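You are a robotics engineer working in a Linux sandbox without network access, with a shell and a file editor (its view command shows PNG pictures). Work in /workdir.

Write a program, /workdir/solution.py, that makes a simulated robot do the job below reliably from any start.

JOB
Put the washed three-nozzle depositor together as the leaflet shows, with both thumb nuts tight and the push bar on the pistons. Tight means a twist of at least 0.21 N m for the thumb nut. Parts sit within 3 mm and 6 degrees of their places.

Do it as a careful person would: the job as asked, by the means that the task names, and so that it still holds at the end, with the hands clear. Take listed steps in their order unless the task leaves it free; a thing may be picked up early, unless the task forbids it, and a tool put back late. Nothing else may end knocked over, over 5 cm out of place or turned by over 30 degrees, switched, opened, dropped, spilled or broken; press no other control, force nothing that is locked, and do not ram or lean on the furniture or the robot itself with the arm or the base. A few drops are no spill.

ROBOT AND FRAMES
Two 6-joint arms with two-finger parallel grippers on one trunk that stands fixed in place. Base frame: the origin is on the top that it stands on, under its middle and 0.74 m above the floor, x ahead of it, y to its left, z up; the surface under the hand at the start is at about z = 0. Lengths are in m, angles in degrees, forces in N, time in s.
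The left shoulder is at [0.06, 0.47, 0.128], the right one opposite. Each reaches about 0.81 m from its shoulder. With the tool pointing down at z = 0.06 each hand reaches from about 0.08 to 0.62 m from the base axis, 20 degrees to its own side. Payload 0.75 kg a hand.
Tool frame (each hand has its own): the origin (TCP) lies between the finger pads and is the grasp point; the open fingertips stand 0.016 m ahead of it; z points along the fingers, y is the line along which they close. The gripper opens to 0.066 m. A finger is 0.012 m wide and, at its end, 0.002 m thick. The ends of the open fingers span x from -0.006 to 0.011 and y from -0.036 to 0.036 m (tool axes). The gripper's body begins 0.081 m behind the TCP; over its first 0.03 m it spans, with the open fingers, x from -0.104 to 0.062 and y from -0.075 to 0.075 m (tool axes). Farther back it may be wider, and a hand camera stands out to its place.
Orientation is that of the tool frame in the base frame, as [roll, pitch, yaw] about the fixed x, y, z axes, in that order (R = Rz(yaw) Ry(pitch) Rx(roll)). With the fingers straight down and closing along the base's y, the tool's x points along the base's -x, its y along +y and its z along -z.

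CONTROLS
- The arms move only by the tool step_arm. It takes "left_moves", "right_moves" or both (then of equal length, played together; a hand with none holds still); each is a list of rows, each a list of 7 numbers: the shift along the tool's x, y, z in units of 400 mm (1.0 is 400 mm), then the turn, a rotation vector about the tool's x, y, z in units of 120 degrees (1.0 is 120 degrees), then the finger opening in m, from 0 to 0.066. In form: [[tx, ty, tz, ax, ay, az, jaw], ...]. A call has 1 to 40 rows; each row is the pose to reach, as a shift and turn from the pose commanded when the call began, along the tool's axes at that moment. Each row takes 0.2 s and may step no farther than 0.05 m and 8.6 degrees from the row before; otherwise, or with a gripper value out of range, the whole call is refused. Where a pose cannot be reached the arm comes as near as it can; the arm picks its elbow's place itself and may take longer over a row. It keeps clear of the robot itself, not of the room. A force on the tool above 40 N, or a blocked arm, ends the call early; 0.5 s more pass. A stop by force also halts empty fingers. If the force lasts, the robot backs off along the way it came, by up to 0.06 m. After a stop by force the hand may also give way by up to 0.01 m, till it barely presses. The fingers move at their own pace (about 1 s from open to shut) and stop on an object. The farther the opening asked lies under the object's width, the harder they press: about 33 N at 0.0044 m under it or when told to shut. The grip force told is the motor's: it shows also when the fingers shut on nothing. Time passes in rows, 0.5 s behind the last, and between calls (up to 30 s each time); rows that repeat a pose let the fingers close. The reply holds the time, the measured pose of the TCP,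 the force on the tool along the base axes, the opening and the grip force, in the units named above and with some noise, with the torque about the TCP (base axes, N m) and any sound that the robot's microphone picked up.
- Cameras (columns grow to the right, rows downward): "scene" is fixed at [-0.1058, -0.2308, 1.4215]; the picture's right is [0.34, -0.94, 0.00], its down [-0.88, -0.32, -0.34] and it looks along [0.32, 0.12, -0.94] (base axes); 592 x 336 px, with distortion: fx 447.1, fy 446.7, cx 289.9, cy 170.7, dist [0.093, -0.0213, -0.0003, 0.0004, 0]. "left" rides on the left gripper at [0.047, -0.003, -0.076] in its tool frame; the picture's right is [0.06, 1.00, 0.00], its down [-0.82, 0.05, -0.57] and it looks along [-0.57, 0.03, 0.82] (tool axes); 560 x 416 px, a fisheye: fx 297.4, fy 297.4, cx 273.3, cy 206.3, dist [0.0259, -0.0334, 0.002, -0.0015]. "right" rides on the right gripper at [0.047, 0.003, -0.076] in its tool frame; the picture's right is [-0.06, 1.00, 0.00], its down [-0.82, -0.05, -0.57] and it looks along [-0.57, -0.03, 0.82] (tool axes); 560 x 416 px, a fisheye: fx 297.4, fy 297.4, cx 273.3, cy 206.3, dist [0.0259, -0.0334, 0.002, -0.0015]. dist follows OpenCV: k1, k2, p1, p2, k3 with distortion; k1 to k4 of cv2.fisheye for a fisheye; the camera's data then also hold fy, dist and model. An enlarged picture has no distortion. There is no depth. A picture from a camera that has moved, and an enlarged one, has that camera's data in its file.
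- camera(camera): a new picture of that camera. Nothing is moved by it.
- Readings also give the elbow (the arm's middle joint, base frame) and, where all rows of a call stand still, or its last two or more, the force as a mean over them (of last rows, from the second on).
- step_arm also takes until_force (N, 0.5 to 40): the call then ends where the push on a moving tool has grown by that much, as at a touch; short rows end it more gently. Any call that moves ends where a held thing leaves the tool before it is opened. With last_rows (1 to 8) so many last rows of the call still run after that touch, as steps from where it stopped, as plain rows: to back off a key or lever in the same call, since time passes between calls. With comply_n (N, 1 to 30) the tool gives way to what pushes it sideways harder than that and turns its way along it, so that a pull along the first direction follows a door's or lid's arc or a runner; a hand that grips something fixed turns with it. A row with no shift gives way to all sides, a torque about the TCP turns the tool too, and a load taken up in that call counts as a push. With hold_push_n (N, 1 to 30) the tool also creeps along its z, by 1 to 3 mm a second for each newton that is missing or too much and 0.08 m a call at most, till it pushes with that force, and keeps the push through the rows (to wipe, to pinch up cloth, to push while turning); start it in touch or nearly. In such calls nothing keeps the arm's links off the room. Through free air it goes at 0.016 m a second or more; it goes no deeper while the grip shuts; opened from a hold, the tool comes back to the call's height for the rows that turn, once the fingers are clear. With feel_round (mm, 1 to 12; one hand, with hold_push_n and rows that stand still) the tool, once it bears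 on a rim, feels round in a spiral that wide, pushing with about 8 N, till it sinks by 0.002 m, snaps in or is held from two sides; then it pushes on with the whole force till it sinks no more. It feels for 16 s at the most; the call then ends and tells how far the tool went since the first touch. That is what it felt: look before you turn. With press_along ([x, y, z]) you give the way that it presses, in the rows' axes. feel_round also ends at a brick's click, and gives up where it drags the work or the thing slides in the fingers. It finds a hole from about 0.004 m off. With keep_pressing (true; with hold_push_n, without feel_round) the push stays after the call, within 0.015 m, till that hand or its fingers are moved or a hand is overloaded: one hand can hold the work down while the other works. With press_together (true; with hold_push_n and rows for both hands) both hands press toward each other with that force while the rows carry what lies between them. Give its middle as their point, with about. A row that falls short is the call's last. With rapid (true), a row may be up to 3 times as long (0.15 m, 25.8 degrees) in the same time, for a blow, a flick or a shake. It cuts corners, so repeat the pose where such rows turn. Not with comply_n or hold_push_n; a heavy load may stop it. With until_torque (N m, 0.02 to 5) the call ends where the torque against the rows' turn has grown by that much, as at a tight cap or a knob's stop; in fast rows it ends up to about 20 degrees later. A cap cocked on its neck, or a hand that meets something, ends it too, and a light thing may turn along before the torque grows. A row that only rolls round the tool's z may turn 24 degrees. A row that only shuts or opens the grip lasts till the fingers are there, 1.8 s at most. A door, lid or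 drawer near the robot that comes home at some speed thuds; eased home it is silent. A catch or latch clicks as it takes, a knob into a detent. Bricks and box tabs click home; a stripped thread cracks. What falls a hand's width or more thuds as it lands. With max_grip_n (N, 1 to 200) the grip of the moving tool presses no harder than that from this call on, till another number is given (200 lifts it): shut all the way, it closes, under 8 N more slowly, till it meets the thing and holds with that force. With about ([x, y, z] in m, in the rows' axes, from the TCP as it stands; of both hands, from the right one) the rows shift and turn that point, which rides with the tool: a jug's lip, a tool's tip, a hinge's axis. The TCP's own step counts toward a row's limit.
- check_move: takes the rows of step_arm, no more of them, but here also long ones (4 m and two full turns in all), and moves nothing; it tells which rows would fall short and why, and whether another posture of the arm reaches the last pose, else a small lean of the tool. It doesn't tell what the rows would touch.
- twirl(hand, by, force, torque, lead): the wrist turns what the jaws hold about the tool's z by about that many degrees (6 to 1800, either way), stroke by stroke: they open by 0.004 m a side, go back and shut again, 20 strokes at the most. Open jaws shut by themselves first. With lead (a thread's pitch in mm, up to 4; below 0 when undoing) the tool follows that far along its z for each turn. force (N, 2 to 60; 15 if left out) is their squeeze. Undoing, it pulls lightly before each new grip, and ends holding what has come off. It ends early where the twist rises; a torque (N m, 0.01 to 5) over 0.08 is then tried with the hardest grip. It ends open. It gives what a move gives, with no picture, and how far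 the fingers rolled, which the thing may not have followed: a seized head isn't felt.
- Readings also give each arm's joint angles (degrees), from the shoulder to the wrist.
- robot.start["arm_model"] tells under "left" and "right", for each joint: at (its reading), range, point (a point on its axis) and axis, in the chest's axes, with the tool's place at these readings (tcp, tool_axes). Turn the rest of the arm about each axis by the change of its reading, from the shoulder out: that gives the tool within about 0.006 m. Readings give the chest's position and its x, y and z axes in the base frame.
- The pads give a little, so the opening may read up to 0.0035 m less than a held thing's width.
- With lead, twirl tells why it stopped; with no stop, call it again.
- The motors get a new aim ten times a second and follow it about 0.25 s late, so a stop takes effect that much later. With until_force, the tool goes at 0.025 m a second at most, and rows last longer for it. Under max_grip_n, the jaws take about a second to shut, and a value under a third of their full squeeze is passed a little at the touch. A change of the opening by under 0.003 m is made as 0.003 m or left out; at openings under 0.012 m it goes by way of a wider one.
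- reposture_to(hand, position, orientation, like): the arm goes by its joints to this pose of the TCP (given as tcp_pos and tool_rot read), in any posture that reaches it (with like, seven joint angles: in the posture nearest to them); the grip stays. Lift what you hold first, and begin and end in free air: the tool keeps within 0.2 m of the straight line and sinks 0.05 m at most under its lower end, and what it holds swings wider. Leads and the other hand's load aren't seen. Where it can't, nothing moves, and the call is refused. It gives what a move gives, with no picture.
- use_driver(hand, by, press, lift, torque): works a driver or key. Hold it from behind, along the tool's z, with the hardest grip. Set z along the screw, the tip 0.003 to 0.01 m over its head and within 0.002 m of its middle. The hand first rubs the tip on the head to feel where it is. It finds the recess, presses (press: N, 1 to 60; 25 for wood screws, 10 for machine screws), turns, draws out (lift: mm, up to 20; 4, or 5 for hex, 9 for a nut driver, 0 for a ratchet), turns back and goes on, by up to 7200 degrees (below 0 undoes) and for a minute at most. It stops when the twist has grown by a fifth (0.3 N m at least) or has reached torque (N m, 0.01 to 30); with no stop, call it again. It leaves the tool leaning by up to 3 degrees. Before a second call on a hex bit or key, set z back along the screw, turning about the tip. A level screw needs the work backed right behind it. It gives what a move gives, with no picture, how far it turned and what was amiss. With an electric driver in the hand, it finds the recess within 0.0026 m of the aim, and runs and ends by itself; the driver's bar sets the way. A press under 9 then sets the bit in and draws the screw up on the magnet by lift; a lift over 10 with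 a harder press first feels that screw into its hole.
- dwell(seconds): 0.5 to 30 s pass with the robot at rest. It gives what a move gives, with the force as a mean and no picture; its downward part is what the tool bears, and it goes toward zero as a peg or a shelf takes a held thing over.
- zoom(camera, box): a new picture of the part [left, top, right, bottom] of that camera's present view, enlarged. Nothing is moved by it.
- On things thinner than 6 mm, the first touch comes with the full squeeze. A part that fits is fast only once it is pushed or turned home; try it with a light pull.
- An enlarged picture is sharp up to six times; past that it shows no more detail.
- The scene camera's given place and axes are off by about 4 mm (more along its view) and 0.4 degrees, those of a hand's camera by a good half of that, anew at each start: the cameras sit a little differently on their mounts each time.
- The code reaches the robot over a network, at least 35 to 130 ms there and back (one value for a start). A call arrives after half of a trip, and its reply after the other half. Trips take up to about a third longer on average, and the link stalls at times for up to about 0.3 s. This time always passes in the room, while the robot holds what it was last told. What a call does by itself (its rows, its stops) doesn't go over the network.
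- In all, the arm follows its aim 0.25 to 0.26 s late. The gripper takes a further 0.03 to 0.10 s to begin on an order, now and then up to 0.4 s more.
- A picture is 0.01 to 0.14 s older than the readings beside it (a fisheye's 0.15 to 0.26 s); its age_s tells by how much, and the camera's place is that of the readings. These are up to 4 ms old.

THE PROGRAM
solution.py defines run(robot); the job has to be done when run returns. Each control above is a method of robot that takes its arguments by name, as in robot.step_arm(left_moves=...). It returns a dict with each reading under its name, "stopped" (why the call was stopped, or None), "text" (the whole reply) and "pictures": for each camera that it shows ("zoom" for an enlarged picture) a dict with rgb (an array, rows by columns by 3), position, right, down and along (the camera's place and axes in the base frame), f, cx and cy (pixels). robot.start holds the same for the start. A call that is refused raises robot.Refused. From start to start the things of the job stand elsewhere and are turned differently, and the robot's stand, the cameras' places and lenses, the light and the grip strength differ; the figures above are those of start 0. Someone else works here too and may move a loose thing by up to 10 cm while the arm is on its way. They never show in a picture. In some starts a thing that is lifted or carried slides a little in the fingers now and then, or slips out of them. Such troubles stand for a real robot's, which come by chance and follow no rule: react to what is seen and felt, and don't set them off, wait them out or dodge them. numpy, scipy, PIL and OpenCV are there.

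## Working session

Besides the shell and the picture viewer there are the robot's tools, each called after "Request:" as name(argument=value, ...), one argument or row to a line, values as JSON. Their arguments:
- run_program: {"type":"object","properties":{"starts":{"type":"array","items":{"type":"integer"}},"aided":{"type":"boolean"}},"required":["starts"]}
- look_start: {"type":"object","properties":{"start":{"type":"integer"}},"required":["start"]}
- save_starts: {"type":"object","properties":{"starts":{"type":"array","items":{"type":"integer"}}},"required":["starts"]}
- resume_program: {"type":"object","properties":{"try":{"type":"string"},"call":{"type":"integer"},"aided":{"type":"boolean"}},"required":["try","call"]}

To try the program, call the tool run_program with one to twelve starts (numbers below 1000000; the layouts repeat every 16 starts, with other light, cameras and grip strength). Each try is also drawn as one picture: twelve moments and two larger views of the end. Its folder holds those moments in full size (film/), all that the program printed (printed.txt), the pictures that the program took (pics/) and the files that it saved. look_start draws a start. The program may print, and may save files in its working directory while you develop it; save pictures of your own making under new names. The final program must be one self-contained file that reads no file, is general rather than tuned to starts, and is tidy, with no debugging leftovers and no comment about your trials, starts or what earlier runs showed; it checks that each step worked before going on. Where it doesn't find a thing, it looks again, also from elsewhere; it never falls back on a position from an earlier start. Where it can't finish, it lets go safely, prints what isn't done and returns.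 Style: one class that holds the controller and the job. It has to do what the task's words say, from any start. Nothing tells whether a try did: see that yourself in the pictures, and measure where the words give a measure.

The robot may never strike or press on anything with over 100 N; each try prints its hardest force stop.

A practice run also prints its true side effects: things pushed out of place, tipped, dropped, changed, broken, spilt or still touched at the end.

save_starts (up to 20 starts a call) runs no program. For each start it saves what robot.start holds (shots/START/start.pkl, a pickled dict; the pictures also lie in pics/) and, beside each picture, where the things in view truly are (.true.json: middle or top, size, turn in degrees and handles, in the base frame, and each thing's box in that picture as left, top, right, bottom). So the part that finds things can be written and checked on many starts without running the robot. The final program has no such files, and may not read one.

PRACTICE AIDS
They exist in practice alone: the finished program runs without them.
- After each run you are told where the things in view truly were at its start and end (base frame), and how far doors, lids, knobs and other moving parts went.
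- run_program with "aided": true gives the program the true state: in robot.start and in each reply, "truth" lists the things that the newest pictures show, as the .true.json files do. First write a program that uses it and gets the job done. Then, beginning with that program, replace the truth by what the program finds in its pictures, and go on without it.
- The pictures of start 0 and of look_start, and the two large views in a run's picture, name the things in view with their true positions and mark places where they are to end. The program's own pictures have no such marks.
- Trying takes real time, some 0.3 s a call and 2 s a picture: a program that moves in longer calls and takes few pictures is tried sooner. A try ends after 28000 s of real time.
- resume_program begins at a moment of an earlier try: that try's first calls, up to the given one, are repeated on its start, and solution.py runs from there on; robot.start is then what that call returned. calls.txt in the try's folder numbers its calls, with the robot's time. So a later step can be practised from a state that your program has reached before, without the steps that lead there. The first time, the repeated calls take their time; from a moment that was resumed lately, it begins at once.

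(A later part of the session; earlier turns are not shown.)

```bash
cd /workdir && cat dev/j_job.py && cat dev/k_run.py
```

```text
    # ------------------------------------------------------------ the frame

    def stud_costs(self, T):
        """For frame poses T: how hard it is for each arm to turn a nut on each stud."""
        tops = np.stack([(T @ (x * MM, 0, 0.172, 1))[..., :3] for x in STUDS], axis=-2)
        q = np.stack([self.joints(arm, poses(tops, DOWN)) for arm in self.arms])
        near_trunk = ((0.19 - np.linalg.norm(tops[..., :2], axis=-1)).clip(0) / 0.04) ** 2
        return 2 * strain(q * (1, 1, 1, 1, 1, 0)) + near_trunk

    def awkwardness(self, T):
        """For frame poses T: a cost of putting on the nuts, which lie on the left, and the plate and bar, on the right."""
        left, right = self.stud_costs(T)
        cost = np.minimum(left, right + 0.4).sum(axis=-1)
        for form, height in ((PLATE, 0.175), (BAR, 0.215)):
            grips = GRIPS[form.name]
            tools = T[:, None, None] @ pose(Z * height) @ spins_of(form)[:, None] @ np.array([grip.tool for grip in grips])
            left, right = [(strain(self.joints(arm, tools)) + [grip.cost for grip in grips]).min(axis=(1, 2)) for arm in self.arms]
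            cost += np.minimum(left + 2 * RELAY, right)
        return np.minimum(cost, 100)

    def frame_move(self):
        """A plan to slide the frame to where the hands can work on it with ease; None if it had better stay."""
        T, grips = self.where(self.frame), GRIPS[FRAME.name]
        start = np.array([*T[:2, 3], yaw_of(T)])
        goals = np.array(box(np.arange(0.18, 0.35, 0.015), np.arange(-0.02, 0.09, 0.015), start[2] + np.radians(np.arange(-100, 101, 10))))

        def flat(rows):
            return poses(rows * (1, 1, 0), about(Z, rows[..., 2]))

        costs = self.awkwardness(flat(goals)) + 0.8 + np.abs(goals - start) @ (2, 2, 0.4)
        own = np.array([grip.cost for grip in grips])
        least, best = self.awkwardness(T[None])[0], None
        for k in np.argsort(costs)[:400]:
            if costs[k] >= least:
                break
            path = flat(np.linspace(start, goals[k], 8))
            room = self.room_for(self.frame, path)
            if room.min() < min(room[0], 0.012) or room[-1] < 0.015:
                continue
            tools = path[:, None, None] @ spins_of(FRAME)[:, None] @ np.array([grip.tool for grip in grips])
            for arm in self.arms:
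                q = self.joints(arm, tools)
                cost = costs[k] + 30 * max(0.04 - room[-1], 0) + 0.3 * strain(q).max(axis=0) + own + self.bad_luck(tools[0])
                cost[(np.abs(np.diff(q, axis=0)).max(axis=(0, -1)) > 0.6) | (np.abs(q[..., 5]).max(axis=0) > 140 * DEG)] = np.inf
                fine = cost < least
                if fine.any():
                    cost[fine] += np.where(self.clearance(arm, q[0, fine], hand_balls(WIDE_OPEN)).min(axis=-1) < 0.8, np.inf, 0)
                spin, g = np.unravel_index(cost.argmin(), cost.shape)
                if cost[spin, g] < least:
                    least, best = cost[spin, g], Record(thing=self.frame, arm=arm, grip=grips[g], stance=T, tool=tools[0, spin, g],
                                                        end=tools[-1, spin, g], seat=Record(pose=path[-1], on_frame=False))
        return best

    def slide_frame(self, plan):
        """Ease the frame's weight and slide it. It twists in the fingers, so it is looked at and the hand goes on."""
        arm, frame, nominal = plan.arm, self.frame, self.frame.pose
        self.line(arm, shifted(self.where(arm), Z * 0.008))
        for _ in range(3):
            if self.line(arm, self.tool_over(plan, 0.008), step=0.004):
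                break
            to_origin = carried(plan.grip.pinch, frame.pose[:3, 3])
            upright = self.where(arm)[2, :3]
            twist = spread_of((10, 2, 3), 1.5)
            twist[3:, 3:] += np.outer(upright, upright) * (12 * DEG) ** 2
            self.loosen(frame, to_origin @ twist @ to_origin.T)
            self.look(arm, [frame])
            miss = step_between(self.where(frame), self.where(frame) @ inverse(frame.pose) @ inverse(self.where(arm))
                                @ self.tool_over(plan, 0) @ frame.pose)
            if np.linalg.norm(miss[:2]) < 0.006 and abs(miss[5]) < 4 * DEG:
                break
        T = self.where(frame)
        T = flat_pose(*T[:2, 3], yaw_of(T))
        self.line(arm, shifted(self.where(arm), -Z * 0.008))
        self.line(arm, T @ inverse(nominal))
        self.let_go(arm)
        self.assume(frame, T, spread_of((3, 3, 0.1), (0.03, 0.03, 3)))
        if not self.look(arm, [frame])[0]:
            raise Setback("the frame isn't where it was put")

    def set_frame(self):
        for _ in range(4):
            plan = self.frame_move()
            if plan is None:
                return
            if self.pick(plan):
                self.slide_frame(plan)

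    # ------------------------------------------------------------ the nuts

    def roll(self, arm, by, step=23 * DEG, axis=0.0, lead=0.0, **options):
        """Turn the wrist about a line along the tool's z, at x = axis, advancing by lead for each turn."""
        while abs(by) > 1e-6:
            part = np.clip(by, -min(170 * DEG, 39 * step), min(170 * DEG, 39 * step))
            angles = np.linspace(0, part, 2 + int(abs(part) / step))[1:]
            stopped = self.send(arm, poses(X * axis + Z * lead * angles[:, None] / (2 * np.pi), about(Z, angles)) @ pose(-X * axis), **options)
            if stopped:
                return stopped
            by -= part
        return None

    def reach_nut(self, seat):
        """Put the open fingers of the better arm round a nut; gives the arm and the wrist's free range."""
        nut, side = seat.thing, int(seat.pose[0, 3] > 0)
        arm = self.arms[np.argmin(self.stud_costs(self.where(self.frame))[:, side])]
        self.trouble = self.where(nut)[:3, 3]
        rolls = np.radians(np.arange(-160, 161, 10))
        q = np.tile(self.joints(arm, pose(self.place(seat)[:3, 3] + Z * NUT_GRIP, DOWN)), (len(rolls), 1))
        q[:, 5] = rolls
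        below = [thing for thing in self.things if self.frame in (thing, thing.parent)]
        free = np.isfinite(strain(q)) & (self.clearance(arm, q, hand_balls(44), ignore=below).min(axis=1) > 0.5)
        runs = np.flatnonzero(np.diff(np.r_[False, free, False])).reshape(-1, 2) - (0, 1)
        if not len(runs) or np.diff(runs).max() < 6:
            raise Setback("a stud is out of reach")
        first, last = rolls[runs[np.diff(runs).argmax()]]
        q = self.joints(arm, pose(self.where(nut)[:3, 3] + Z * (NUT_GRIP + 0.028), DOWN))
        arm.jaw = 44 * MM
        self.travel(arm, np.r_[q[:5], first].clip(LOWEST, HIGHEST))
        self.centre_on(arm, seat, 0, 0.02, 2 * MM)
        self.line(arm, shifted(self.where(arm), -Z * 0.018))
        return arm, first, last

    def centre_on(self, arm, seat, axis, above, tolerance):
        """Look at the frame, which creeps while the nuts are turned, and set the hand upright over a nut."""
        self.loosen(self.frame, self.slacks(self.frame)[0])
        self.look_at_seat(arm, seat)
        R = self.where(arm)[:3, :3]
        goal = pose(self.where(seat.thing)[:3, 3] + Z * (NUT_GRIP + above), swing(R[:, 2], -Z) @ R) @ pose(-X * axis)
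        self.line(arm, goal)
        self.settle(arm, goal, np.zeros(3), np.array([1, 1, 1.6]) * tolerance)

    def stroke(self, arm, seat, first, by, force, **options):
        """Take a nut anew at that roll of the wrist and turn it down; gives why the turn ended early, if it did."""
        nut, axis = seat.thing, (PAD_MIDDLE if force > 10 else 1.5) * MM
        self.grip(arm, 40 * MM)
        self.roll(arm, first - arm.aim[5])
        self.centre_on(arm, seat, axis, 0, 0.7 * MM)
        self.grip(arm, 0, force)
        if not 24 * MM < arm.opening < 32 * MM:
            raise Setback("the fingers missed a thumb nut")
        before = arm.q[5]
        stopped = self.roll(arm, by, axis=axis, lead=PITCH, **options)
        nut.pose[2, 3] = max(nut.pose[2, 3] - 0.985 * PITCH * (arm.q[5] - before) / (2 * np.pi), seat.pose[2, 3])
        return stopped

    def leave_nut(self, arm):
        self.grip(arm, 44 * MM)
        self.line(arm, shifted(self.where(arm), Z * 0.028))

    def run_down(self, seat):
        """Turn a nut, by count, till just short of the plate, which one nut alone would tip up."""
        arm, first, last = self.reach_nut(seat)
        near_enough = 0.1 * MM
        while (gap := seat.thing.pose[2, 3] - seat.pose[2, 3] - 0.4 * MM) > near_enough:
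            if self.stroke(arm, seat, first, min(last - first, gap / PITCH * 2 * np.pi), 10, until_torque=0.15):
                near_enough += 0.7 * MM
        self.leave_nut(arm)

    def tighten(self, seat, twist):
        """Turn a nut on till the wrist, which adds its own friction, reads that twist, or a little less if the fingers keep slipping."""
        arm, first, last = self.reach_nut(seat)
        by, enough = min(last - first - 30 * DEG, 150 * DEG), twist
        for _ in range(int(6 * np.pi / by) + 1):
            if not self.stroke(arm, seat, first, by, 200, step=4 * DEG, until_torque=max(twist - 0.1, 0.1)):
                continue
            peak = 0
            for _ in range(12):
                held = min(arm.twist, self.steady_twist(arm))
                peak = max(peak, held)
                if arm.opening < EMPTY or held < peak - 0.08:
                    break
                if held >= enough:
                    return self.leave_nut(arm)
                self.roll(arm, 2 * DEG, axis=PAD_MIDDLE * MM)
            enough = max(0.94 * enough, 0.85 * twist)
        self.leave_nut(arm)
        raise Setback("a thumb nut doesn't come tight")

    def steady_twist(self, arm):
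        self.rest()
        return arm.twist

    # ------------------------------------------------------------ the job

    def next_move(self, form, empty):
        """The part to take next and its seat: first any that is on the frame, else for the seat farthest from the parts."""
        things = [thing for thing in self.things if thing.form is form and thing not in [seat.thing for seat in self.seats]]
        if not things:
            raise Setback(f"a {form.name} is missing")
        for thing in things:
            if gaps(apply(self.where(thing), form.corners), self.where(self.frame), FRAME, 0.01).min() < 0.004 or thing.parent:
                return thing, min(empty, key=lambda seat: np.linalg.norm((self.place(seat) - self.where(thing))[:2, 3]))
        side = np.sign(sum(self.where(thing)[1, 3] for thing in things))
        seat = min(empty, key=lambda seat: side * self.place(seat)[1, 3])
        return min(things, key=lambda thing: self.route(thing, seat, False).cost), seat

    def install(self, form):
        """Fill the seats for one kind of part, and look them over once more."""
        seats = [seat for seat in self.seats if seat.form is form]
        for _ in range(20):
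            empty = [seat for seat in seats if not seat.thing]
            if not empty:
                arm = self.stand_over(self.where(self.frame)[:3, 3] + Z * seats[0].pose[2, 3])
                if all(self.check_seat(seat, seat.thing, arm) for seat in seats):
                    return
                continue
            thing, seat = self.next_move(form, empty)
            if thing.parent and self.check_seat(seat, thing):
                continue
            plan = self.route(thing, seat, not thing.parent)
            if not np.isfinite(plan.cost):
                self.trouble, seat.tries = self.where(thing)[:3, 3], seat.tries + bool(thing.parent)
                if not thing.parent and not (form in (NOZZLE, NUT) and self.drag_out(thing)):
                    self.push_out(thing)
                raise Setback(f"a {form.name} is out of reach")
            if not self.pick(plan):
                continue
            self.bring(plan)
            if plan.seat is seat:
                seat.tries += 1
                self.check_seat(seat, thing, plan.arm)
            else:
                self.check_rest(plan)
        raise Setback(f"a {form.name} won't sit right")

    def recover(self):
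        """Let things come to rest, free the hands and look round again."""
        self.rest(2)
        for arm in self.arms:
            arm.grasp = arm.opening
            if arm.held and (arm.held is self.frame or arm.opening < EMPTY or self.seat_round(arm.held, -2 * MM)):
                self.trouble = self.where(arm.held)[:3, 3]
                self.let_go(arm)
            elif arm.held:
                self.lift(arm)
                self.survey(self.trouble)
                self.put_aside(arm)
            elif arm.jaw == 0:
                self.leave_nut(arm)
        for thing in self.things:
            if self.frame and thing.parent is None and (seat := self.seat_round(thing, 0.03)):
                self.assume(thing, seat.pose, spread_of(1, 1), self.frame)
        self.survey(self.trouble)

    def put_aside(self, arm):
        """Set the held part down on the table, if need be at the tilt that it was taken at."""
        thing, index = arm.held, self.arms.index(arm)
        k = GRIPS[thing.form.name].index(thing.grip)
        for tilts in (RESTING_TILTS[thing.form], (round(angle(thing.stance[:3, 2], Z) / DEG),)):
            options = [(self.holds(thing, rest.pose, 0.04, [thing]), rest) for rest in self.rests(thing, tilts)]
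            (cost, tools), rest = min(options, key=lambda option: option[0][0][index, k] + 2 * option[1].cost - 3 * min(option[1].pose[0, 3], 0.2))
            if np.isfinite(cost[index, k]):
                plan = Record(arm=arm, thing=thing, seat=rest, end=tools[index, k])
                self.travel(arm, self.joints(arm, self.tool_over(plan, 0.04)))
                self.lower(plan)
                break
        self.trouble = self.where(thing)[:3, 3]
        self.let_go(arm)

    def persist(self, step):
        """Do a step, taking stock after each setback; False if it fails time and again."""
        for attempt in range(12):
            try:
                if attempt:
                    self.recover()
                step()
                return True
            except (Setback, self.robot.Refused, ValueError) as setback:  # A search without candidates raises the last.
                print(f"Setback: {setback}.")
                self.mishaps, self.tried = self.mishaps + self.tried, []
        return False

    def steps(self):
        first, second = [seat for seat in self.seats if seat.form is NUT]
        return [("finding the parts", self.survey),
                ("standing the frame within reach", self.set_frame),
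                ("the nozzles", lambda: self.install(NOZZLE)),
                ("the barrels", lambda: self.install(BARREL)),
                ("the clamp plate", lambda: self.install(PLATE)),
                ("the thumb nuts", lambda: self.install(NUT)),
                ("running down the first nut", lambda: self.run_down(first)),
                ("running down the second nut", lambda: self.run_down(second)),
                ("snugging the second nut", lambda: self.tighten(second, SNUG)),
                ("tightening the first nut", lambda: self.tighten(first, TIGHT)),
                ("tightening the second nut", lambda: self.tighten(second, TIGHT)),
                ("the pistons", lambda: self.install(PISTON)),
                ("the push bar", lambda: self.install(BAR))]

    def assemble(self):
        steps = self.steps()
        while steps and self.persist(steps[0][1]):
            steps.pop(0)
        self.persist(self.stand_clear)
        print("Not done: " + ", ".join(name for name, _ in steps) + "." if steps else "The depositor is put together.")

    def stand_clear(self):
        if any(arm.jaw == 0 for arm in self.arms):
            raise Setback("a hand is still shut")
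        for arm in self.arms:
            self.park(arm)


def run(robot):
    DepositorJob(robot).assemble()
```

```bash
cd /workdir && cat dev/g_core.py
```

```text
# ---------------------------------------------------------------- the controller and the job

MODEL_ERROR = spread_of(0.2, 0.1)
DRIFT = spread_of(1.2, 0.25)
ARM_ERROR = np.diag(np.r_[np.radians([1.3, 1.5, 1.5, 3, 2.5, 2.5, 0, 0.1, 0.15, 0.5, 0.5, 0]) ** 2, np.diag(DRIFT)])
LANDMARKS = LEFT_DRAINER.name, RIGHT_DRAINER.name, FRAME.name
SEEN, WELL_SEEN = 0.36, 0.52
EMPTY = 3 * MM
RELAY, UNSEEN = 1.5, 8
SHORT = "out of reach"
OVERLOOK = 0.3
SPOTS = [(x, side * y, 0.02) for side in (1, -1) for x, y in ((0.34, 0.13), (0.48, 0.15), (0.48, 0.38), (0.34, 0.32), (0.2, 0.38), (0.18, 0.13))]

# What goes on the frame, in order: the part, its places along the deck, its height there,
# and how far above that it enters and is safely in.
LEAFLET_STEPS = [(NOZZLE, SEATS, 32, 30, 16), (BARREL, SEATS, DECK, 14, 7.5), (PLATE, (0,), 142, 29, 16), (NUT, STUDS, 150, 21, 11),
                 (PISTON, SEATS, 76, 74, 20), (BAR, (0,), 190, 19, 10)]


def shows(form, support):
    return support > (0.26 if form is PISTON else SEEN)


class DepositorJob:
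    """One Kalman filter holds the errors of the arms and cameras and the poses of all things.

    A thing's pose is kept in its parent's axes: the world's, a tool's or the frame's.
    """

    def __init__(self, robot):
        self.robot = robot
        self.rng = np.random.default_rng(0)
        self.covariance = np.zeros((0, 0))
        self.nodes, self.things = [], []
        self.left, self.right = self.arms = [self.new_arm(name, robot.start) for name in ("left", "right")]
        self.at_rest = True
        self.frame, self.trouble = None, None
        self.tried, self.mishaps, self.looks, self.phantoms = [], [], [], []
        self.seats = [Record(form=form, pose=pose(np.array([x, 0, z]) * MM), entry=entry * MM, safe=safe * MM, on_frame=True, thing=None, tries=0)
                      for form, places, z, entry, safe in LEAFLET_STEPS for x in places]

    # ------------------------------------------------------------ what is where

    def new_slot(self, covariance):
        start = len(self.covariance)
        self.covariance = np.pad(self.covariance, (0, len(covariance)))
        self.covariance[start:, start:] = covariance
        return slice(start, len(self.covariance))

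    def new_node(self, form, T, covariance, parent=None):
        self.nodes.append(Record(slot=self.new_slot(covariance), form=form, pose=T, parent=parent, leeway=1))
        return self.nodes[-1]

    def new_arm(self, name, start):
        """Its errors are the joints' offsets, their sag under load, and a drift of the tool that is left over."""
        picture = start["pictures"][name]
        arm = Record(name=name, slot=self.new_slot(ARM_ERROR), errors=np.zeros(18),
                     shoulder=np.add(start["chest position"], start["arm_model"][name]["point"][1]),
                     lag=np.zeros(6), jaw=WIDE_OPEN * MM, held=None, parked=False, lens=picture)
        self.read(arm, start)
        arm.q_seen = arm.aim = arm.q
        arm.mount = inverse(linkage(arm.shoulder, arm.q).tool) @ camera_pose(picture)
        arm.camera = self.new_node(None, arm.mount, spread_of(2.5, 0.3), arm)
        arm.hand = self.new_node(hand_shape(WIDE_OPEN), np.eye(4), np.zeros((6, 6)), arm)
        return arm

    def new_thing(self, form, T, covariance):
        self.things.append(self.new_node(form, T, covariance))
        return self.things[-1]

    def assume(self, thing, T, covariance, parent=None):
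        """Forget what was known of a thing and take it to be at T in its parent's axes."""
        thing.pose, thing.parent = T, parent
        self.covariance[thing.slot], self.covariance[:, thing.slot] = 0, 0
        self.covariance[thing.slot, thing.slot] = covariance

    def loosen(self, thing, slack):
        self.covariance[thing.slot, thing.slot] += slack

    def forget(self, thing):
        self.things.remove(thing)
        self.nodes.remove(thing)

    def true_joints(self, arm, q):
        return q + arm.errors[:6] + arm.errors[6:12] * gravity_torques(arm.shoulder, linkage(arm.shoulder, q))

    def joints(self, arm, T):
        """What the joints read when the tool is truly at T."""
        q = joints_for(arm.shoulder, poses(T[..., :3, 3] - arm.errors[12:15], turn(-arm.errors[15:]) @ T[..., :3, :3]))
        beyond = q[..., 2:3] < KINK + 1e-6
        return np.where(beyond, q, 2 * q - self.true_joints(arm, q))

    def located(self, node):
        """The world pose of a tool or a thing, and how it steps with the filter's state."""
        rates = np.zeros((6, len(self.covariance)))
        if hasattr(node, "shoulder"):
            links = linkage(node.shoulder, self.true_joints(node, node.q))
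            pivots = np.array([node.shoulder, node.shoulder, links.elbow] + [links.wrist] * 3)
            jacobian = np.vstack([np.cross(links.axes, links.tool[:3, 3] - pivots).T, links.axes.T])
            rates[:, node.slot] = np.hstack([jacobian, jacobian * gravity_torques(node.shoulder, links), np.eye(6)])
            return nudged(links.tool, node.errors[12:]), rates
        outer, rates = (np.eye(4), rates) if node.parent is None else self.located(node.parent)
        T = outer @ node.pose
        rates = carried(outer[:3, 3], T[:3, 3]) @ rates
        rates[:, node.slot] += np.kron(np.eye(2), outer[:3, :3])
        return T, rates

    def where(self, node):
        return self.located(node)[0]

    def seen_from(self, arm, thing):
        """The camera's pose, the thing's pose, and how the second steps against the first with the state."""
        (camera, camera_rates), (T, rates) = self.located(arm.camera), self.located(thing)
        return camera, T, rates - carried(camera[:3, 3], T[:3, 3]) @ camera_rates

    def absorb(self, arm, thing, found):
        """Update the filter with a fit of the thing in a picture from this arm."""
        in_camera = inverse(self.where(arm.camera)) @ found.seen_at
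        damping = np.linalg.inv(np.eye(6) + found.information @ MODEL_ERROR)
        information, pull = damping @ found.information, damping @ found.pull
        total = np.zeros(len(self.covariance))
        for _ in range(3):
            camera, T, rates = self.seen_from(arm, thing)
            reach = self.covariance @ rates.T
            gain = reach @ np.linalg.inv(np.eye(6) + information @ rates @ reach)
            change = gain @ (pull + information @ (step_between(T, camera @ in_camera) + rates @ total)) - total
            total += change
            for each in self.arms:
                each.errors += change[each.slot]
            for node in self.nodes:
                node.pose = nudged(node.pose, change[node.slot])
        self.covariance -= gain @ information @ reach.T
        self.covariance = (self.covariance + self.covariance.T) / 2

    # ------------------------------------------------------------ looking

    def view(self, arm, points, margin=0.08):
        """An enlarged picture that holds the points, taken once the arm is still."""
        if not self.at_rest:
            self.rest()
        local = apply(inverse(self.where(arm.camera)), points)
        slopes = local[:, :2] / np.maximum(local[:, 2:], 0.02)
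        low, high = np.maximum(slopes.min(axis=0), (-1.3, -1.6)), np.minimum(slopes.max(axis=0), (1.3, 0.8))
        box = zoom_box(arm.lens, (low + high) / 2, np.clip((high - low).max() / 2 + margin, max(0.22, 0.06 / local[:, 2].mean()), 1.1))
        picture = self.robot.zoom(camera=arm.name, box=box)["pictures"]["zoom"]
        view = view_of(picture)
        view.arm, view.q, view.opening = arm, joints_for(arm.shoulder, camera_pose(picture) @ inverse(arm.mount)), arm.opening
        self.recall(view)
        return view

    def recall(self, view):
        """Take the arm to be as it was for the view. The farther it has come, the less is known of its drift."""
        arm = view.arm
        kept = np.exp(-(np.linalg.norm((view.q - arm.q_seen) * (1, 1, 1, 0.5, 0.5, 0.3)) / 0.6) ** 2 - 0.002)
        drift = slice(arm.slot.stop - 6, arm.slot.stop)
        self.covariance[drift] *= kept
        self.covariance[:, drift] *= kept
        self.covariance[drift, drift] += (1 - kept ** 2) * DRIFT
        arm.errors[12:] *= kept
        arm.q = arm.q_seen = view.q
        arm.hand.form = hand_shape(round(view.opening / MM))

    def bodies(self, arm, but=None):
        return [(self.where(node), node.form.solids) for node in self.things + [arm.hand] if node is not but]

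    def measure(self, view, arm, thing, slacks=(0,), loose=None):
        """Fit a thing in the view, letting it, or what else is named as loose, be off by each slack in turn till it fits well.

        Gives how well it fits, or None if too little of it is in sight.
        """
        camera, T, rates = self.seen_from(arm, thing)
        best, sights = None, [Record(view=view, camera=camera, bodies=self.bodies(arm, thing))]
        slot = (loose or thing).slot
        for slack in slacks:
            loosened = self.covariance.copy()
            loosened[slot, slot] += slack
            found = fit(sights, T, rates @ loosened @ rates.T + MODEL_ERROR, thing.form, self.rng)
            if found and (best is None or found.support > best[0].support + max(0.06, 7 / found.count)):
                best = found, loosened
            if best and best[0].support > WELL_SEEN:
                break
        if best and shows(thing.form, best[0].support):
            self.covariance = best[1]
            self.absorb(arm, thing, best[0])
        return best and best[0].support

    def slacks(self, thing):
        """How a thing may have shifted unseen: a little, or a good deal."""
        if thing.parent in self.arms:
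            to_origin = carried(thing.grip.pinch, thing.pose[:3, 3])
            slack = to_origin @ spread_of((1, 0.2, 1), (0.4, 1.5, 0.4)) @ to_origin.T
            return 0.25 * slack, 4 * slack, 25 * slack, 100 * slack
        if thing.parent:
            slack = spread_of((0.1, 0.1, 0.3), 0.7) if thing.form is PISTON else spread_of(0.1, 0.1)
        elif thing.form.name in LANDMARKS:
            slack = spread_of((1, 1, 0), (0, 0, 0.5))
        elif angle(thing.pose[:3, 2], Z) < 3 * DEG:
            slack = spread_of((1, 1, 0.3), (0.1, 0.1, 0.5))
        else:
            slack = spread_of((1, 1, 0.4), (0.5, 0.5, 1.2))
        return 0.25 * slack, 4 * slack, 36 * slack

    def look(self, arm, things, points=None):
        """Take a picture of the things and fit them in turn; tells for each whether it was seen."""
        if points is None:
            points = np.vstack([apply(self.where(thing), thing.form.corners) for thing in things])
        view = self.view(arm, points)
        for landmark in self.things:
            if landmark.form.name in LANDMARKS and landmark not in things and landmark.parent is None:
                self.measure(view, arm, landmark, (0.04 * self.slacks(landmark)[0],))
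        for nut in [thing for thing in things if thing.form is NUT and thing.parent is None]:
            self.find_tilt(view, arm, nut)
        return [shows(thing.form, self.measure(view, arm, thing, self.slacks(thing)) or 0) for thing in things]

    # ------------------------------------------------------------ moving

    def read(self, arm, reply):
        R = Rotation.from_euler("xyz", reply[arm.name + "_tool_rot"], degrees=True).as_matrix()
        arm.q = joints_for(arm.shoulder, pose(reply[arm.name + "_tcp_pos"], R))
        arm.opening, arm.force = reply[arm.name + "_width"], np.array(reply[arm.name + "_force"])
        arm.twist = abs(R[:, 2] @ reply[arm.name + "_ft_torque"])

    def take(self, reply):
        for arm in self.arms:
            self.read(arm, reply)
        self.at_rest = False
        return reply["stopped"] or (SHORT if SHORT in reply["text"] else None)

    def rest(self, seconds=0.5):
        self.take(self.robot.dwell(seconds=seconds))
        self.at_rest = True

    def send(self, arm, moves, **options):
        """Command poses given in the axes of the last command; gives why the arm stopped, if it did."""
        rows = [[*map(float, T[:3, 3] / 0.4), *map(float, turn_vector(T[:3, :3]) / (120 * DEG)), arm.jaw] for T in moves]
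        stopped = self.take(self.robot.step_arm(**{arm.name + "_moves": rows}, **options))
        arm.aim = joints_for(arm.shoulder, linkage(arm.shoulder, arm.aim).tool @ moves[-1])
        if stopped:
            arm.aim, arm.lag = arm.q, np.zeros(6)
        if arm.held and arm.grasp - arm.opening > 4 * MM:
            arm.grasp = arm.opening
            raise Setback(f"the {arm.held.form.name} slipped in the hand")
        return stopped

    def play(self, arm, path, afresh=True, **options):
        """Send the joints through the path, each led by its friction.

        Unless it starts afresh, what the command now lies beyond the arm is kept, as a push or a correction.
        """
        aims, lead, before = [arm.aim if afresh else arm.q + arm.lag], arm.lag, arm.q
        for q in path:
            moves = np.abs(q - before) > NO_MOVE
            lead = np.where(moves, np.sign(q - before) * friction_lag(arm.shoulder, q), lead)
            before = np.where(moves, q, before)
            aims += rows_between(arm.shoulder, aims[-1], before + lead)
        for first in range(0, len(aims) - 1, 40):
            tools = linkage(arm.shoulder, np.array(aims[first:first + 41])).tool
            stopped = self.send(arm, inverse(tools[0]) @ tools[1:], **options)
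            if stopped:
                return stopped
        arm.lag = lead
        return None

    def line(self, arm, goal, step=0.008, **options):
        """Move the tool straight to its true goal."""
        start = self.where(arm)
        way = step_between(start, goal)
        count = int(max(np.linalg.norm(way[:3]) / step, np.linalg.norm(way[3:]) / (3 * DEG))) + 1
        path = self.joints(arm, np.array([nudged(start, way * k / count) for k in range(count + 1)]))
        return self.play(arm, (path[1:] + arm.q - path[0]).clip(LOWEST - 4 * DEG, HIGHEST + 4 * DEG), **options)

    def settle(self, arm, goal, point, tolerance, tries=4):
        """Bring a point of the tool to where the goal has it, within a tolerance along each world axis, unless something is in the way."""
        before = np.inf
        for _ in range(tries):
            miss = np.abs(apply(goal, point) - apply(self.where(arm), point))
            if (miss < tolerance).all() or miss.max() > 4 * MM and np.abs(miss - before).max() < 1 * MM:
                return
            if self.line(arm, goal, afresh=False) not in (None, SHORT):
                return
            before = miss

    def grip(self, arm, opening, force=200):
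        arm.jaw = float(opening)
        self.send(arm, [np.eye(4)], max_grip_n=force)

    def clearance(self, arm, q, balls, extra=0.0, ignore=()):
        """For postures q: the gap to the table and to each thing, in units of the gap that should be kept."""
        truly = self.true_joints(arm, q)
        centres, sizes = body_balls(arm.shoulder, truly, balls)
        radius, wanted = sizes[:, 0], sizes[:, 1] + extra
        within = radius + 2.5 * wanted
        as_read = centres + (linkage(arm.shoulder, q).tool - linkage(arm.shoulder, truly).tool)[..., None, :3, 3]
        to_bases = np.minimum(gaps(centres, np.eye(4), BASES, within), gaps(as_read, np.eye(4), KEEP_OUT, within))
        distances = [centres[..., 2], gaps(centres, np.eye(4), MAST, within), np.where(radius < 0.03, to_bases, 1)]
        distances += [(WORK_HIGH - centres[..., :2]).min(axis=-1)]
        distances += [gaps(centres, self.where(thing), thing.form, within) for thing in self.things
                      if thing.parent is not arm and thing not in ignore]
        return np.stack([((distance - radius) / wanted).min(axis=-1) for distance in distances], axis=-1)

    def raised(self, arm, q, level):
        """The posture with the tool lifted to that level, drawn in where the arm is too short for it."""
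        T = linkage(arm.shoulder, q).tool
        if T[2, 3] >= level:
            return q
        T[2, 3] = level
        wrist = T[:3, 3] - T[:3, 2] * WRIST_TO_TOOL - arm.shoulder
        room = np.sqrt(max(0.597 ** 2 - wrist[2] ** 2, 0.01))
        T[:2, 3] -= wrist[:2] * max(0, 1 - room / np.linalg.norm(wrist[:2]))
        return joints_for(arm.shoulder, T).clip(LOWEST, HIGHEST)

    def travel(self, arm, goal):
        """Go to a posture over the top of whatever is in the way, with the other arm parked."""
        for other in self.arms:
            if other is not arm:
                self.park(other)
        self.pass_over(arm, goal)
        arm.parked = False

    def park(self, arm):
        if not arm.parked:
            self.pass_over(arm, self.joints(arm, pose((0.25, 0.96 * arm.shoulder[1], 0.3), DOWN)))
            arm.parked = True

    def bulk(self, arm):
        """The balls of a hand and of what it holds."""
        balls = hand_balls(round(max(arm.opening, arm.jaw) / MM))
        if not arm.held:
            return balls
        load = balls_of(arm.held.form)
        return np.vstack([balls, np.column_stack([apply(arm.held.pose, load[:, :3]), load[:, 3:]])])

    def lack_of_room(self, arm, corners):
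        """By how much the way through these postures comes too close to anything, over 1 if it touches. Its ends may be as tight as they are."""
        way = np.vstack([np.linspace(a, b, 2 + int(np.abs(b - a).max() / DEG)) for a, b in zip(corners, corners[1:])])
        points = linkage(arm.shoulder, way).tool[:, :3, 3]
        from_ends = np.linalg.norm(points - points[[0, -1], None], axis=2, keepdims=True)
        room = self.clearance(arm, way, self.bulk(arm), np.minimum(0.25 * from_ends.min(axis=0), 0.02))
        wanted = np.minimum((room[[0, -1], None].clip(max=1) + from_ends / 0.04).min(axis=0) - 0.1, 1)
        return max((wanted - room + (room < np.minimum(wanted, 0) - 0.1)).max(), 0)

    def pass_over(self, arm, goal):
        """Go to a posture by the lowest free way, if need be round by the open air, where the wrist can roll."""
        best, open_air = None, self.joints(arm, pose((0.32, 0.6 * arm.shoulder[1], 0.33), DOWN))
        detours = [], [np.r_[open_air[:5], q[5]] for q in (arm.q, goal)]
        for detour, level in itertools.product(detours, (0, 0.1, 0.15, 0.2, 0.25, 0.3, 0.35, 0.4)):
            corners = [arm.q, self.raised(arm, arm.q, level), *detour, self.raised(arm, goal, level), goal]
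            lack = self.lack_of_room(arm, corners)
            cost = 2 * lack + level + 0.1 * len(detour)
            if best is None or cost < best[0]:
                best = cost, lack, corners
            if not lack:
                break
        _, lack, corners = best
        path = corners[:1] + [q for a, b in zip(corners, corners[1:]) if np.abs(b - a).max() > 0 for q in eased(a, b, arm.shoulder)]
        if stopped := "there is no room" if lack > 1 else self.play(arm, path[1:]):
            self.back_out(arm, path)
            raise Setback(f"the {arm.name} arm was stopped on its way: {stopped}")
        arm.aim = arm.q + arm.lag

    def back_out(self, arm, path):
        """Return along a path on which the arm was stopped, or draw the hand back if it never got going."""
        if reached := np.abs(np.array(path) - arm.q).max(axis=1).argmin():
            self.play(arm, path[reached::-1])
        else:
            self.line(arm, self.where(arm) @ pose(-Z * 0.05), step=0.02)
```

```bash
cd /workdir && cat dev/b_parts.py dev/f_grips.py
```

```text
# ---------------------------------------------------------------- the parts
# Each stands on its origin, with z up, as it does in the finished depositor.

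SEATS = (-56.0, 0.0, 56.0)
STUDS = (-102.3, 102.3)
DECK, STUD_TOP, BOARD_TOP = 62.0, 171.0, 8.0


def frame_shape():
    holes = [(x, 0, 12.4) for x in SEATS]
    edges = [sweep(rounded_rectangle(116, 28.4, 3.6), bevelled(53, DECK, 0.6), creases=(2,))]
    edges += [sweep(circle((x, 0), True, 24), [(-13.3, 53), (-13.3, DECK)], creases=(1,)) for x in SEATS]
    solids = [solid(slab(116, 28.4, 3.6, 53, DECK), holes)]
    for x in STUDS:
        leg = [(x + a, b * half, z) for a in (-5.9, 5.9) for b in (-1, 1) for half, z in ((50, 11), (26.5, 53))]
        edges += [sweep(rounded_rectangle(13.2, 70, 2, (x, 0)), bevelled(0, 11, 1), creases=(2,)), polyhedron(leg),
                  sweep(circle((x, 0)), [(4, DECK + 5), (4, STUD_TOP - 1.9), (3, STUD_TOP)], hidden=(0,))]
        solids += [solid(slab(13.2, 70, 2, 0, 11, (x, 0))), solid(leg), solid(cone(4, DECK, 4, STUD_TOP, (x, 0))),
                   solid(cone(7.5, DECK, 7.5, DECK + 5, (x, 0)))]
    return shape("frame", edges, solids)


def plate_shape():
    holes = [(x, 0, 16.2) for x in SEATS] + [(x, 0, 4.9) for x in STUDS]
    edges = [sweep(rounded_rectangle(116, 26, 7.7), bevelled(0, 8, 0.5), RED)]
    edges += [sweep(circle((x, 0), True, 24), bore(r, 0, 8, 1), RED, creases=(3,)) for x, _, r in holes]
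    return shape("clamp plate", edges, [solid(slab(116, 26, 7.7, 0, 8), holes)])


def bar_shape():
    edges = [sweep(rounded_rectangle(82, 14, 10), bevelled(0, 14, 0.8), DARK)]
    edges += [sweep(circle((x, 0), True, 24), bore(4.6, 0, 14, 1.5), DARK, creases=(3,)) for x in SEATS]
    return shape("push bar", edges, [solid(slab(82, 14, 10, 0, 14), [(x, 0, 4.6) for x in SEATS])])


def nozzle_shape():
    edges = [sweep(circle(), [(5.4, 0), (11.6, 30)], hidden=(1,)),
             sweep(circle(), [(15, 30), (15, 40), (13, 44)], creases=(2,)), painted(9, 44, 1, ANY, Z)]
    solids = [solid(cone(15, 30, 15, 40)), solid(cone(15, 40, 13, 44)), solid(cone(5.4, 0, 11.6, 30))]
    return shape("nozzle", edges, solids, round=True)


def barrel_shape():
    edges = [sweep(circle(), [(19.2, 0), (20, 0.8), (20, 79.2), (19.2, 80)]),
             painted(15.5, 0, 1, ANY, -Z), painted(15.5, 80, 1, ANY, Z)]
    for low, high in ((1.8, 6.8), (19.5, 20.5), (39.5, 40.5), (59.5, 60.5), (73.2, 78.2)):
        edges += [painted(20, low, -1, BAND), painted(20, high, 1, BAND)]
    return shape("barrel", edges, [solid(cone(20, 0, 20, 80), [(0, 0, 17)])], round=True)


def piston_shape():
    edges = [sweep(circle(), [(13, 0), (15, 2.5), (15, 15.2), (13.8, 16.2)]),
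             painted(15, 8.3, -1, RED), painted(15, 9.9, 1, RED),
             sweep(circle(), [(4, 115), (4, 129.3), (1.5, 133)], hidden=(0,)),
             sweep(circle(), [(7, 16.2), (7, 115)], hidden=(0,))]
    edges[-1][:, 3:6] *= 0.5  # The rod mirrors the table, so its edges count for less.
    solids = [solid(cone(15, 0, 15, 16)), solid(cone(7, 16, 7, 115)), solid(cone(4, 115, 3.5, 132))]
    return shape("piston", edges, solids, round=True)


def nut_shape():
    edges = [sweep(circle(), [(13.6, 4.7), (14.6, 5.7), (14.6, 16), (13.6, 17)], DARK, creases=(1, 2)),
             sweep(circle(), [(8, 0), (8, 5)], creases=(0,), hidden=(1,)), painted(4.2, 17, 1, DARK, Z), painted(4.2, 0, 1, ANY, -Z)]
    return shape("thumb nut", edges, [solid(cone(15, 5, 15, 17)), solid(cone(8, 0, 8, 5))], round=True, rough=0.45)


RACK = [(x, -12.0) for x in (-61.7, 0, 61.7)]


def left_drainer_shape():
    edges = [sweep(rounded_rectangle(100, 110, 12), bevelled(0, BOARD_TOP, 1), BLUE),
             sweep(rounded_rectangle(95, 21, 2, (0, -12)), bevelled(42, 48, 0.7))]
    solids = [solid(slab(100, 110, 12, 0, BOARD_TOP)), solid(slab(95, 21, 2, 42, 48, (0, -12)), [(x, y, 12.4) for x, y in RACK])]
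    solids += [solid(box((x - 4, x + 4), (-33, 9), (BOARD_TOP, 42))) for x in (-91, 91)]
    solids += [solid(cone(3.5, BOARD_TOP, 3.5, 16, (x, -78))) for x in (-40, 40)]
    for x in (-67, 0, 67):
        edges.append(sweep(circle((x, 68), False, 24), [(14.5, BOARD_TOP), (14.5, 13), (12.5, 16)], hidden=(0,), creases=(2,)))
        solids.append(solid(cone(14.5, BOARD_TOP, 14.5, 16, (x, 68))))
    return shape("barrel drainer", edges, solids)


def right_drainer_shape():
    edges = [sweep(rounded_rectangle(125, 110, 12), bevelled(0, BOARD_TOP, 1), BLUE)]
    solids = [solid(slab(125, 110, 12, 0, BOARD_TOP))]
    for x in (-70, 0, 70):
        edges.append(sweep(circle((x, 72), False, 24), [(19, BOARD_TOP), (19, 18)], hidden=(0,), creases=(1,)))
        solids.append(solid(cone(19, BOARD_TOP, 19, 18, (x, 72)), [(x, 72, 16)]))
    return shape("piston drainer", edges, solids)


def leaflet_shape():
    corners = [(x, y, z) for x in (-210, 210) for y, z in ((-93, 0), (59, 266), (61, 264), (-90, 0))]
    return shape("leaflet", [polyhedron(corners)], [solid(corners + box((-210, 210), (97,), (0,)))])


FRAME, PLATE, BAR = frame_shape(), plate_shape(), bar_shape()
NOZZLE, BARREL, PISTON, NUT = nozzle_shape(), barrel_shape(), piston_shape(), nut_shape()
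LUMP = shape("lump", [NUT.edges], NUT.solids, round=True)  # Stands for a small part that may be taken any way round.
LEFT_DRAINER, RIGHT_DRAINER, LEAFLET = left_drainer_shape(), right_drainer_shape(), leaflet_shape()

# The robot's own mast, which leans back, its arms' bases, the room that it keeps round them, and the corners of the free table top.
MAST = shape("mast", [np.zeros((0, 17))], [solid(cone(57, 0, 57, 70)), solid(box((-35, 35), (-35, 35), (0,)) + box((-330, 20), (-35, 35), (800,)))])
BASES = shape("bases", [np.zeros((0, 17))], [solid(cone(r, 0, r, z, (60, y))) for y in (-470, 470) for r, z in ((106, 22), (70, 160))])
KEEP_OUT = shape("keep-out", [np.zeros((0, 17))], [solid(np.add(box((-105, 105), (-50, 50), (-50, 90)) + box((-50, 50), (-105, 105), (-50, 90)),
                                                                (60, y, 0))) for y in (-470, 470)])
WORK_LOW, WORK_HIGH = np.array([-0.05, -0.55]), np.array([0.72, 0.63])

# The hand, in the tool's axes. A finger's y is counted from its gripping plane.
TIP, PAD_MIDDLE, WIDE_OPEN = 16.0, 3.4, 66.0
FINGER = [box((-1.3, 8.3), (0, 2.2), (TIP,)) + box((-19, 18), (5, 25), (-33,)),
          box((-19, 18), (5, 25), (-33,)) + box((-24, 29), (6, 26), (-46, -58)) + box((-20, 20), (8, 42), (-81,))]
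FINGER_OUTLINE = [((8.55, 2.23, TIP), (16.33, 21.51, -25), (1, 1, 1)), ((8.1, 0, TIP), (-1.3, 0, TIP), (0, -1, 1)),
                  ((-1.3, 0, TIP), (-23.6, 6.24, -45), (-1, -1, 0))]


@functools.lru_cache(maxsize=64)
def hand_shape(opening):
    """What a hand's camera sees of its own hand at an opening in mm."""
    edges, solids = [], [solid(box((-22, 22), (-75, 75), (-115, -71)))]
    for side in (-1, 1):
        solids += [solid((np.array(piece) + Y * opening / 2) * (1, side, 1)) for piece in FINGER]
        a, b, out = np.array(FINGER_OUTLINE).transpose(1, 0, 2)
        a, b = (a + 0.1 * (b - a) + Y * opening / 2) * (1, side, 1), (b - 0.1 * (b - a) + Y * opening / 2) * (1, side, 1)
        out = out * (1, side, 1)
        edges.append(edge_rows(a, b, out, -out, out, DARK, OUTLINE, 1.0))
    return shape("hand", edges, solids)


@functools.lru_cache(maxsize=64)
def hand_balls(opening):
    """Balls that fill the hand at an opening in mm: rows of x, y, z, radius and the gap that each should keep."""
    balls = [(x, y, -93, 14) for x in (-8, 8) for y in (-63, -42, -21, 0, 21, 42, 63)]
    balls += [(x, y, z, 22) for x, z in ((-45, -115), (-80, -117), (-104, -123)) for y in (-6, 6)]
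    balls += [(44, 0, -92, 18)] + [(0, 0, z, 35) for z in (-140, -170, -200)]
    for side, depth in itertools.product((-1, 1), (1.1, 4, 8, 13, 20, 28, 38, 49, 62, 74, 88)):
        low_x, high_x, low_y, high_y = (np.interp(depth, (0, 49, 62, 74, 88), bound) for bound in (
            (-1.3, -19, -24, -24, -20), (8.3, 18, 29, 29, 20), (0, 5, 6, 6, 8), (2.2, 25, 26, 26, 34)))
        radius = min((high_y - low_y) / 2, 6)
        balls += [(x, side * (opening / 2 + y), TIP - depth, radius)
                  for x in np.linspace(low_x + radius, high_x - radius, 3) for y in {low_y + radius, high_y - radius}]
    balls = np.unique(np.round(balls, 3), axis=0)
    return np.column_stack([balls, np.interp(TIP - balls[:, 2], (0, 30, 100, 200), (1.5, 2.5, 5, 12))]) * MM


# ---------------------------------------------------------------- ways to hold the parts

def grips_for(width, opening, top, pinches, tilts, offset=PAD_MIDDLE):
    """Grips across a part's y. A pinch is (x, z) on the part, how deep it lies in the fingers, and a cost."""
    grips = []
    for (x, z, depth, cost), tilt in itertools.product(pinches, np.radians(tilts)):
        R = turn(Y * tilt) @ DOWN
        tool = pose((np.array([x, 0, z]) - R @ (offset, 0, TIP - depth)) * MM, R)
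        back = depth + max((top - z) * np.cos(tilt), -z * np.cos(tilt)) + 0.5 * width * abs(np.sin(tilt)) + 10
        grips.append(Record(tilt=tilt, tool=tool, pinch=np.array([offset, 0, TIP - depth]) * MM, back=back * MM,
                            width=width * MM, opening=opening * MM, cost=cost + 0.8 * tilt ** 2 - 0.1 * tilt))
    return grips


def balls_of(form):
    """Balls that stand for a carried part: its solids' middles and rims."""
    points = form.edges[:, :3]
    points = points[np.unique((points / 0.012).round(), axis=0, return_index=True)[1]]
    return np.column_stack([points, np.full(len(points), 2 * MM), np.full(len(points), 2 * MM)])


GRIPS = {
    "frame": grips_for(57, 66, 62, [(x, 56, 8, abs(x) / 100) for x in (-28, -14, 0, 14, 28)], (-30, -15, 0, 15, 30)),
    "nozzle": grips_for(30, 46, 44, [(0, 36, 4, 0), (0, 38, 3, 0.3)], range(-150, 151, 15)),
    "barrel": grips_for(40, 51, 80, [(0, 64, 8, 0), (0, 48, 7, 0.2), (0, 68, 2, 0.8)], range(-90, 91, 15)),
    "clamp plate": grips_for(52, 66, 8, [(0, 4, 7, 0)], range(-40, 41, 10)),
    "thumb nut": grips_for(30, 46, 17, [(0, 11, 4, 0)], [*range(-150, 1, 15), *range(45, 151, 15)], offset=0)
    + grips_for(30, 46, 17, [(0, 11, 4, 2)], (15, 30), offset=0),  # Facing the camera, a nut hardly shows its tilt.
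    "piston": grips_for(14, 34, 132, [(0, 104, 8, 0), (0, 96, 4, 0.2), (0, 60, 4, 0.4), (0, 36, 4, 0.6)], range(-135, 136, 15)),
    "push bar": grips_for(28, 48, 14, [(0, 8, 6, 0)], range(-40, 41, 10)),
    "lump": grips_for(30, 56, 17, [(0, 11, 4, 0)], [*range(-60, -19, 5), *range(20, 61, 5)], offset=0),
}
RESTING_TILTS = {NOZZLE: (72,), BARREL: (0, 90), PLATE: (0,), NUT: (0, 90), PISTON: (0, 95.5), BAR: (0,)}
NUT_MIDDLE, NUT_GRIP, PITCH, THREAD = 11 * MM, 22 * MM, 1.25 * MM, 7.5 * MM
SNUG, TIGHT = 0.14, 0.35


def way_out(tools):
    """For tool poses: a backward shift, nearly level, that draws a part out from under something."""
    level = -tools[..., :3, 2] * (1, 1, 0)
    return 0.05 * level / np.linalg.norm(level, axis=-1, keepdims=True).clip(0.2) + Z * 0.012


def spins_of(form):
    """The turns about its own z that leave a shape as it was."""
    return poses(np.zeros(3), about(Z, np.radians(np.arange(0, 360, 15 if form.round else 180))))


def rests_of(form, tilts):
    """The poses in which a part is set down on the table at these tilts, with its middle over the origin."""
    rests = []
    for tilt in tilts:
        for heading in range(0, 360 if tilt else 1 if form.round else 180, 45):
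            R = turn(Z * heading * DEG) @ turn(Y * tilt * DEG)
            rests.append(pose((*-R[:2, 2] * form.height / 2, -(form.corners @ R[2]).min()), R))
    return np.array(rests)


def spread_of(shift, tilt):
    """A covariance from standard deviations in mm and degrees."""
    return np.diag(np.r_[np.broadcast_to(shift, 3) * MM, np.broadcast_to(tilt, 3) * DEG] ** 2)


def axial_pose(foot, axis):
    """The pose of a round part, with its x in the upright plane through its axis."""
    side = unit(np.cross(Z, axis)) if angle(axis, Z) % np.pi > 1e-3 else Y
    side = unit(side - axis * (side @ axis))
    return pose(foot, np.column_stack([np.cross(side, axis), side, axis]))


def squeezed(form, T, grip):
    """A part's pose in the tool's axes once the fingers have shut on it and drawn it to their middle."""
    pinched = apply(inverse(T), grip.pinch) * (not form.round, 0, 1)
    axis = T[:3, 2] if form.round else T[:3, 1]
    R = swing(axis, unit(axis * (1, 0, 1)) if form.round else Y * np.sign(axis[1])) @ T[:3, :3]
    return pose(apply(T, pinched) * (1, 0, 1) - R @ pinched, R)
```

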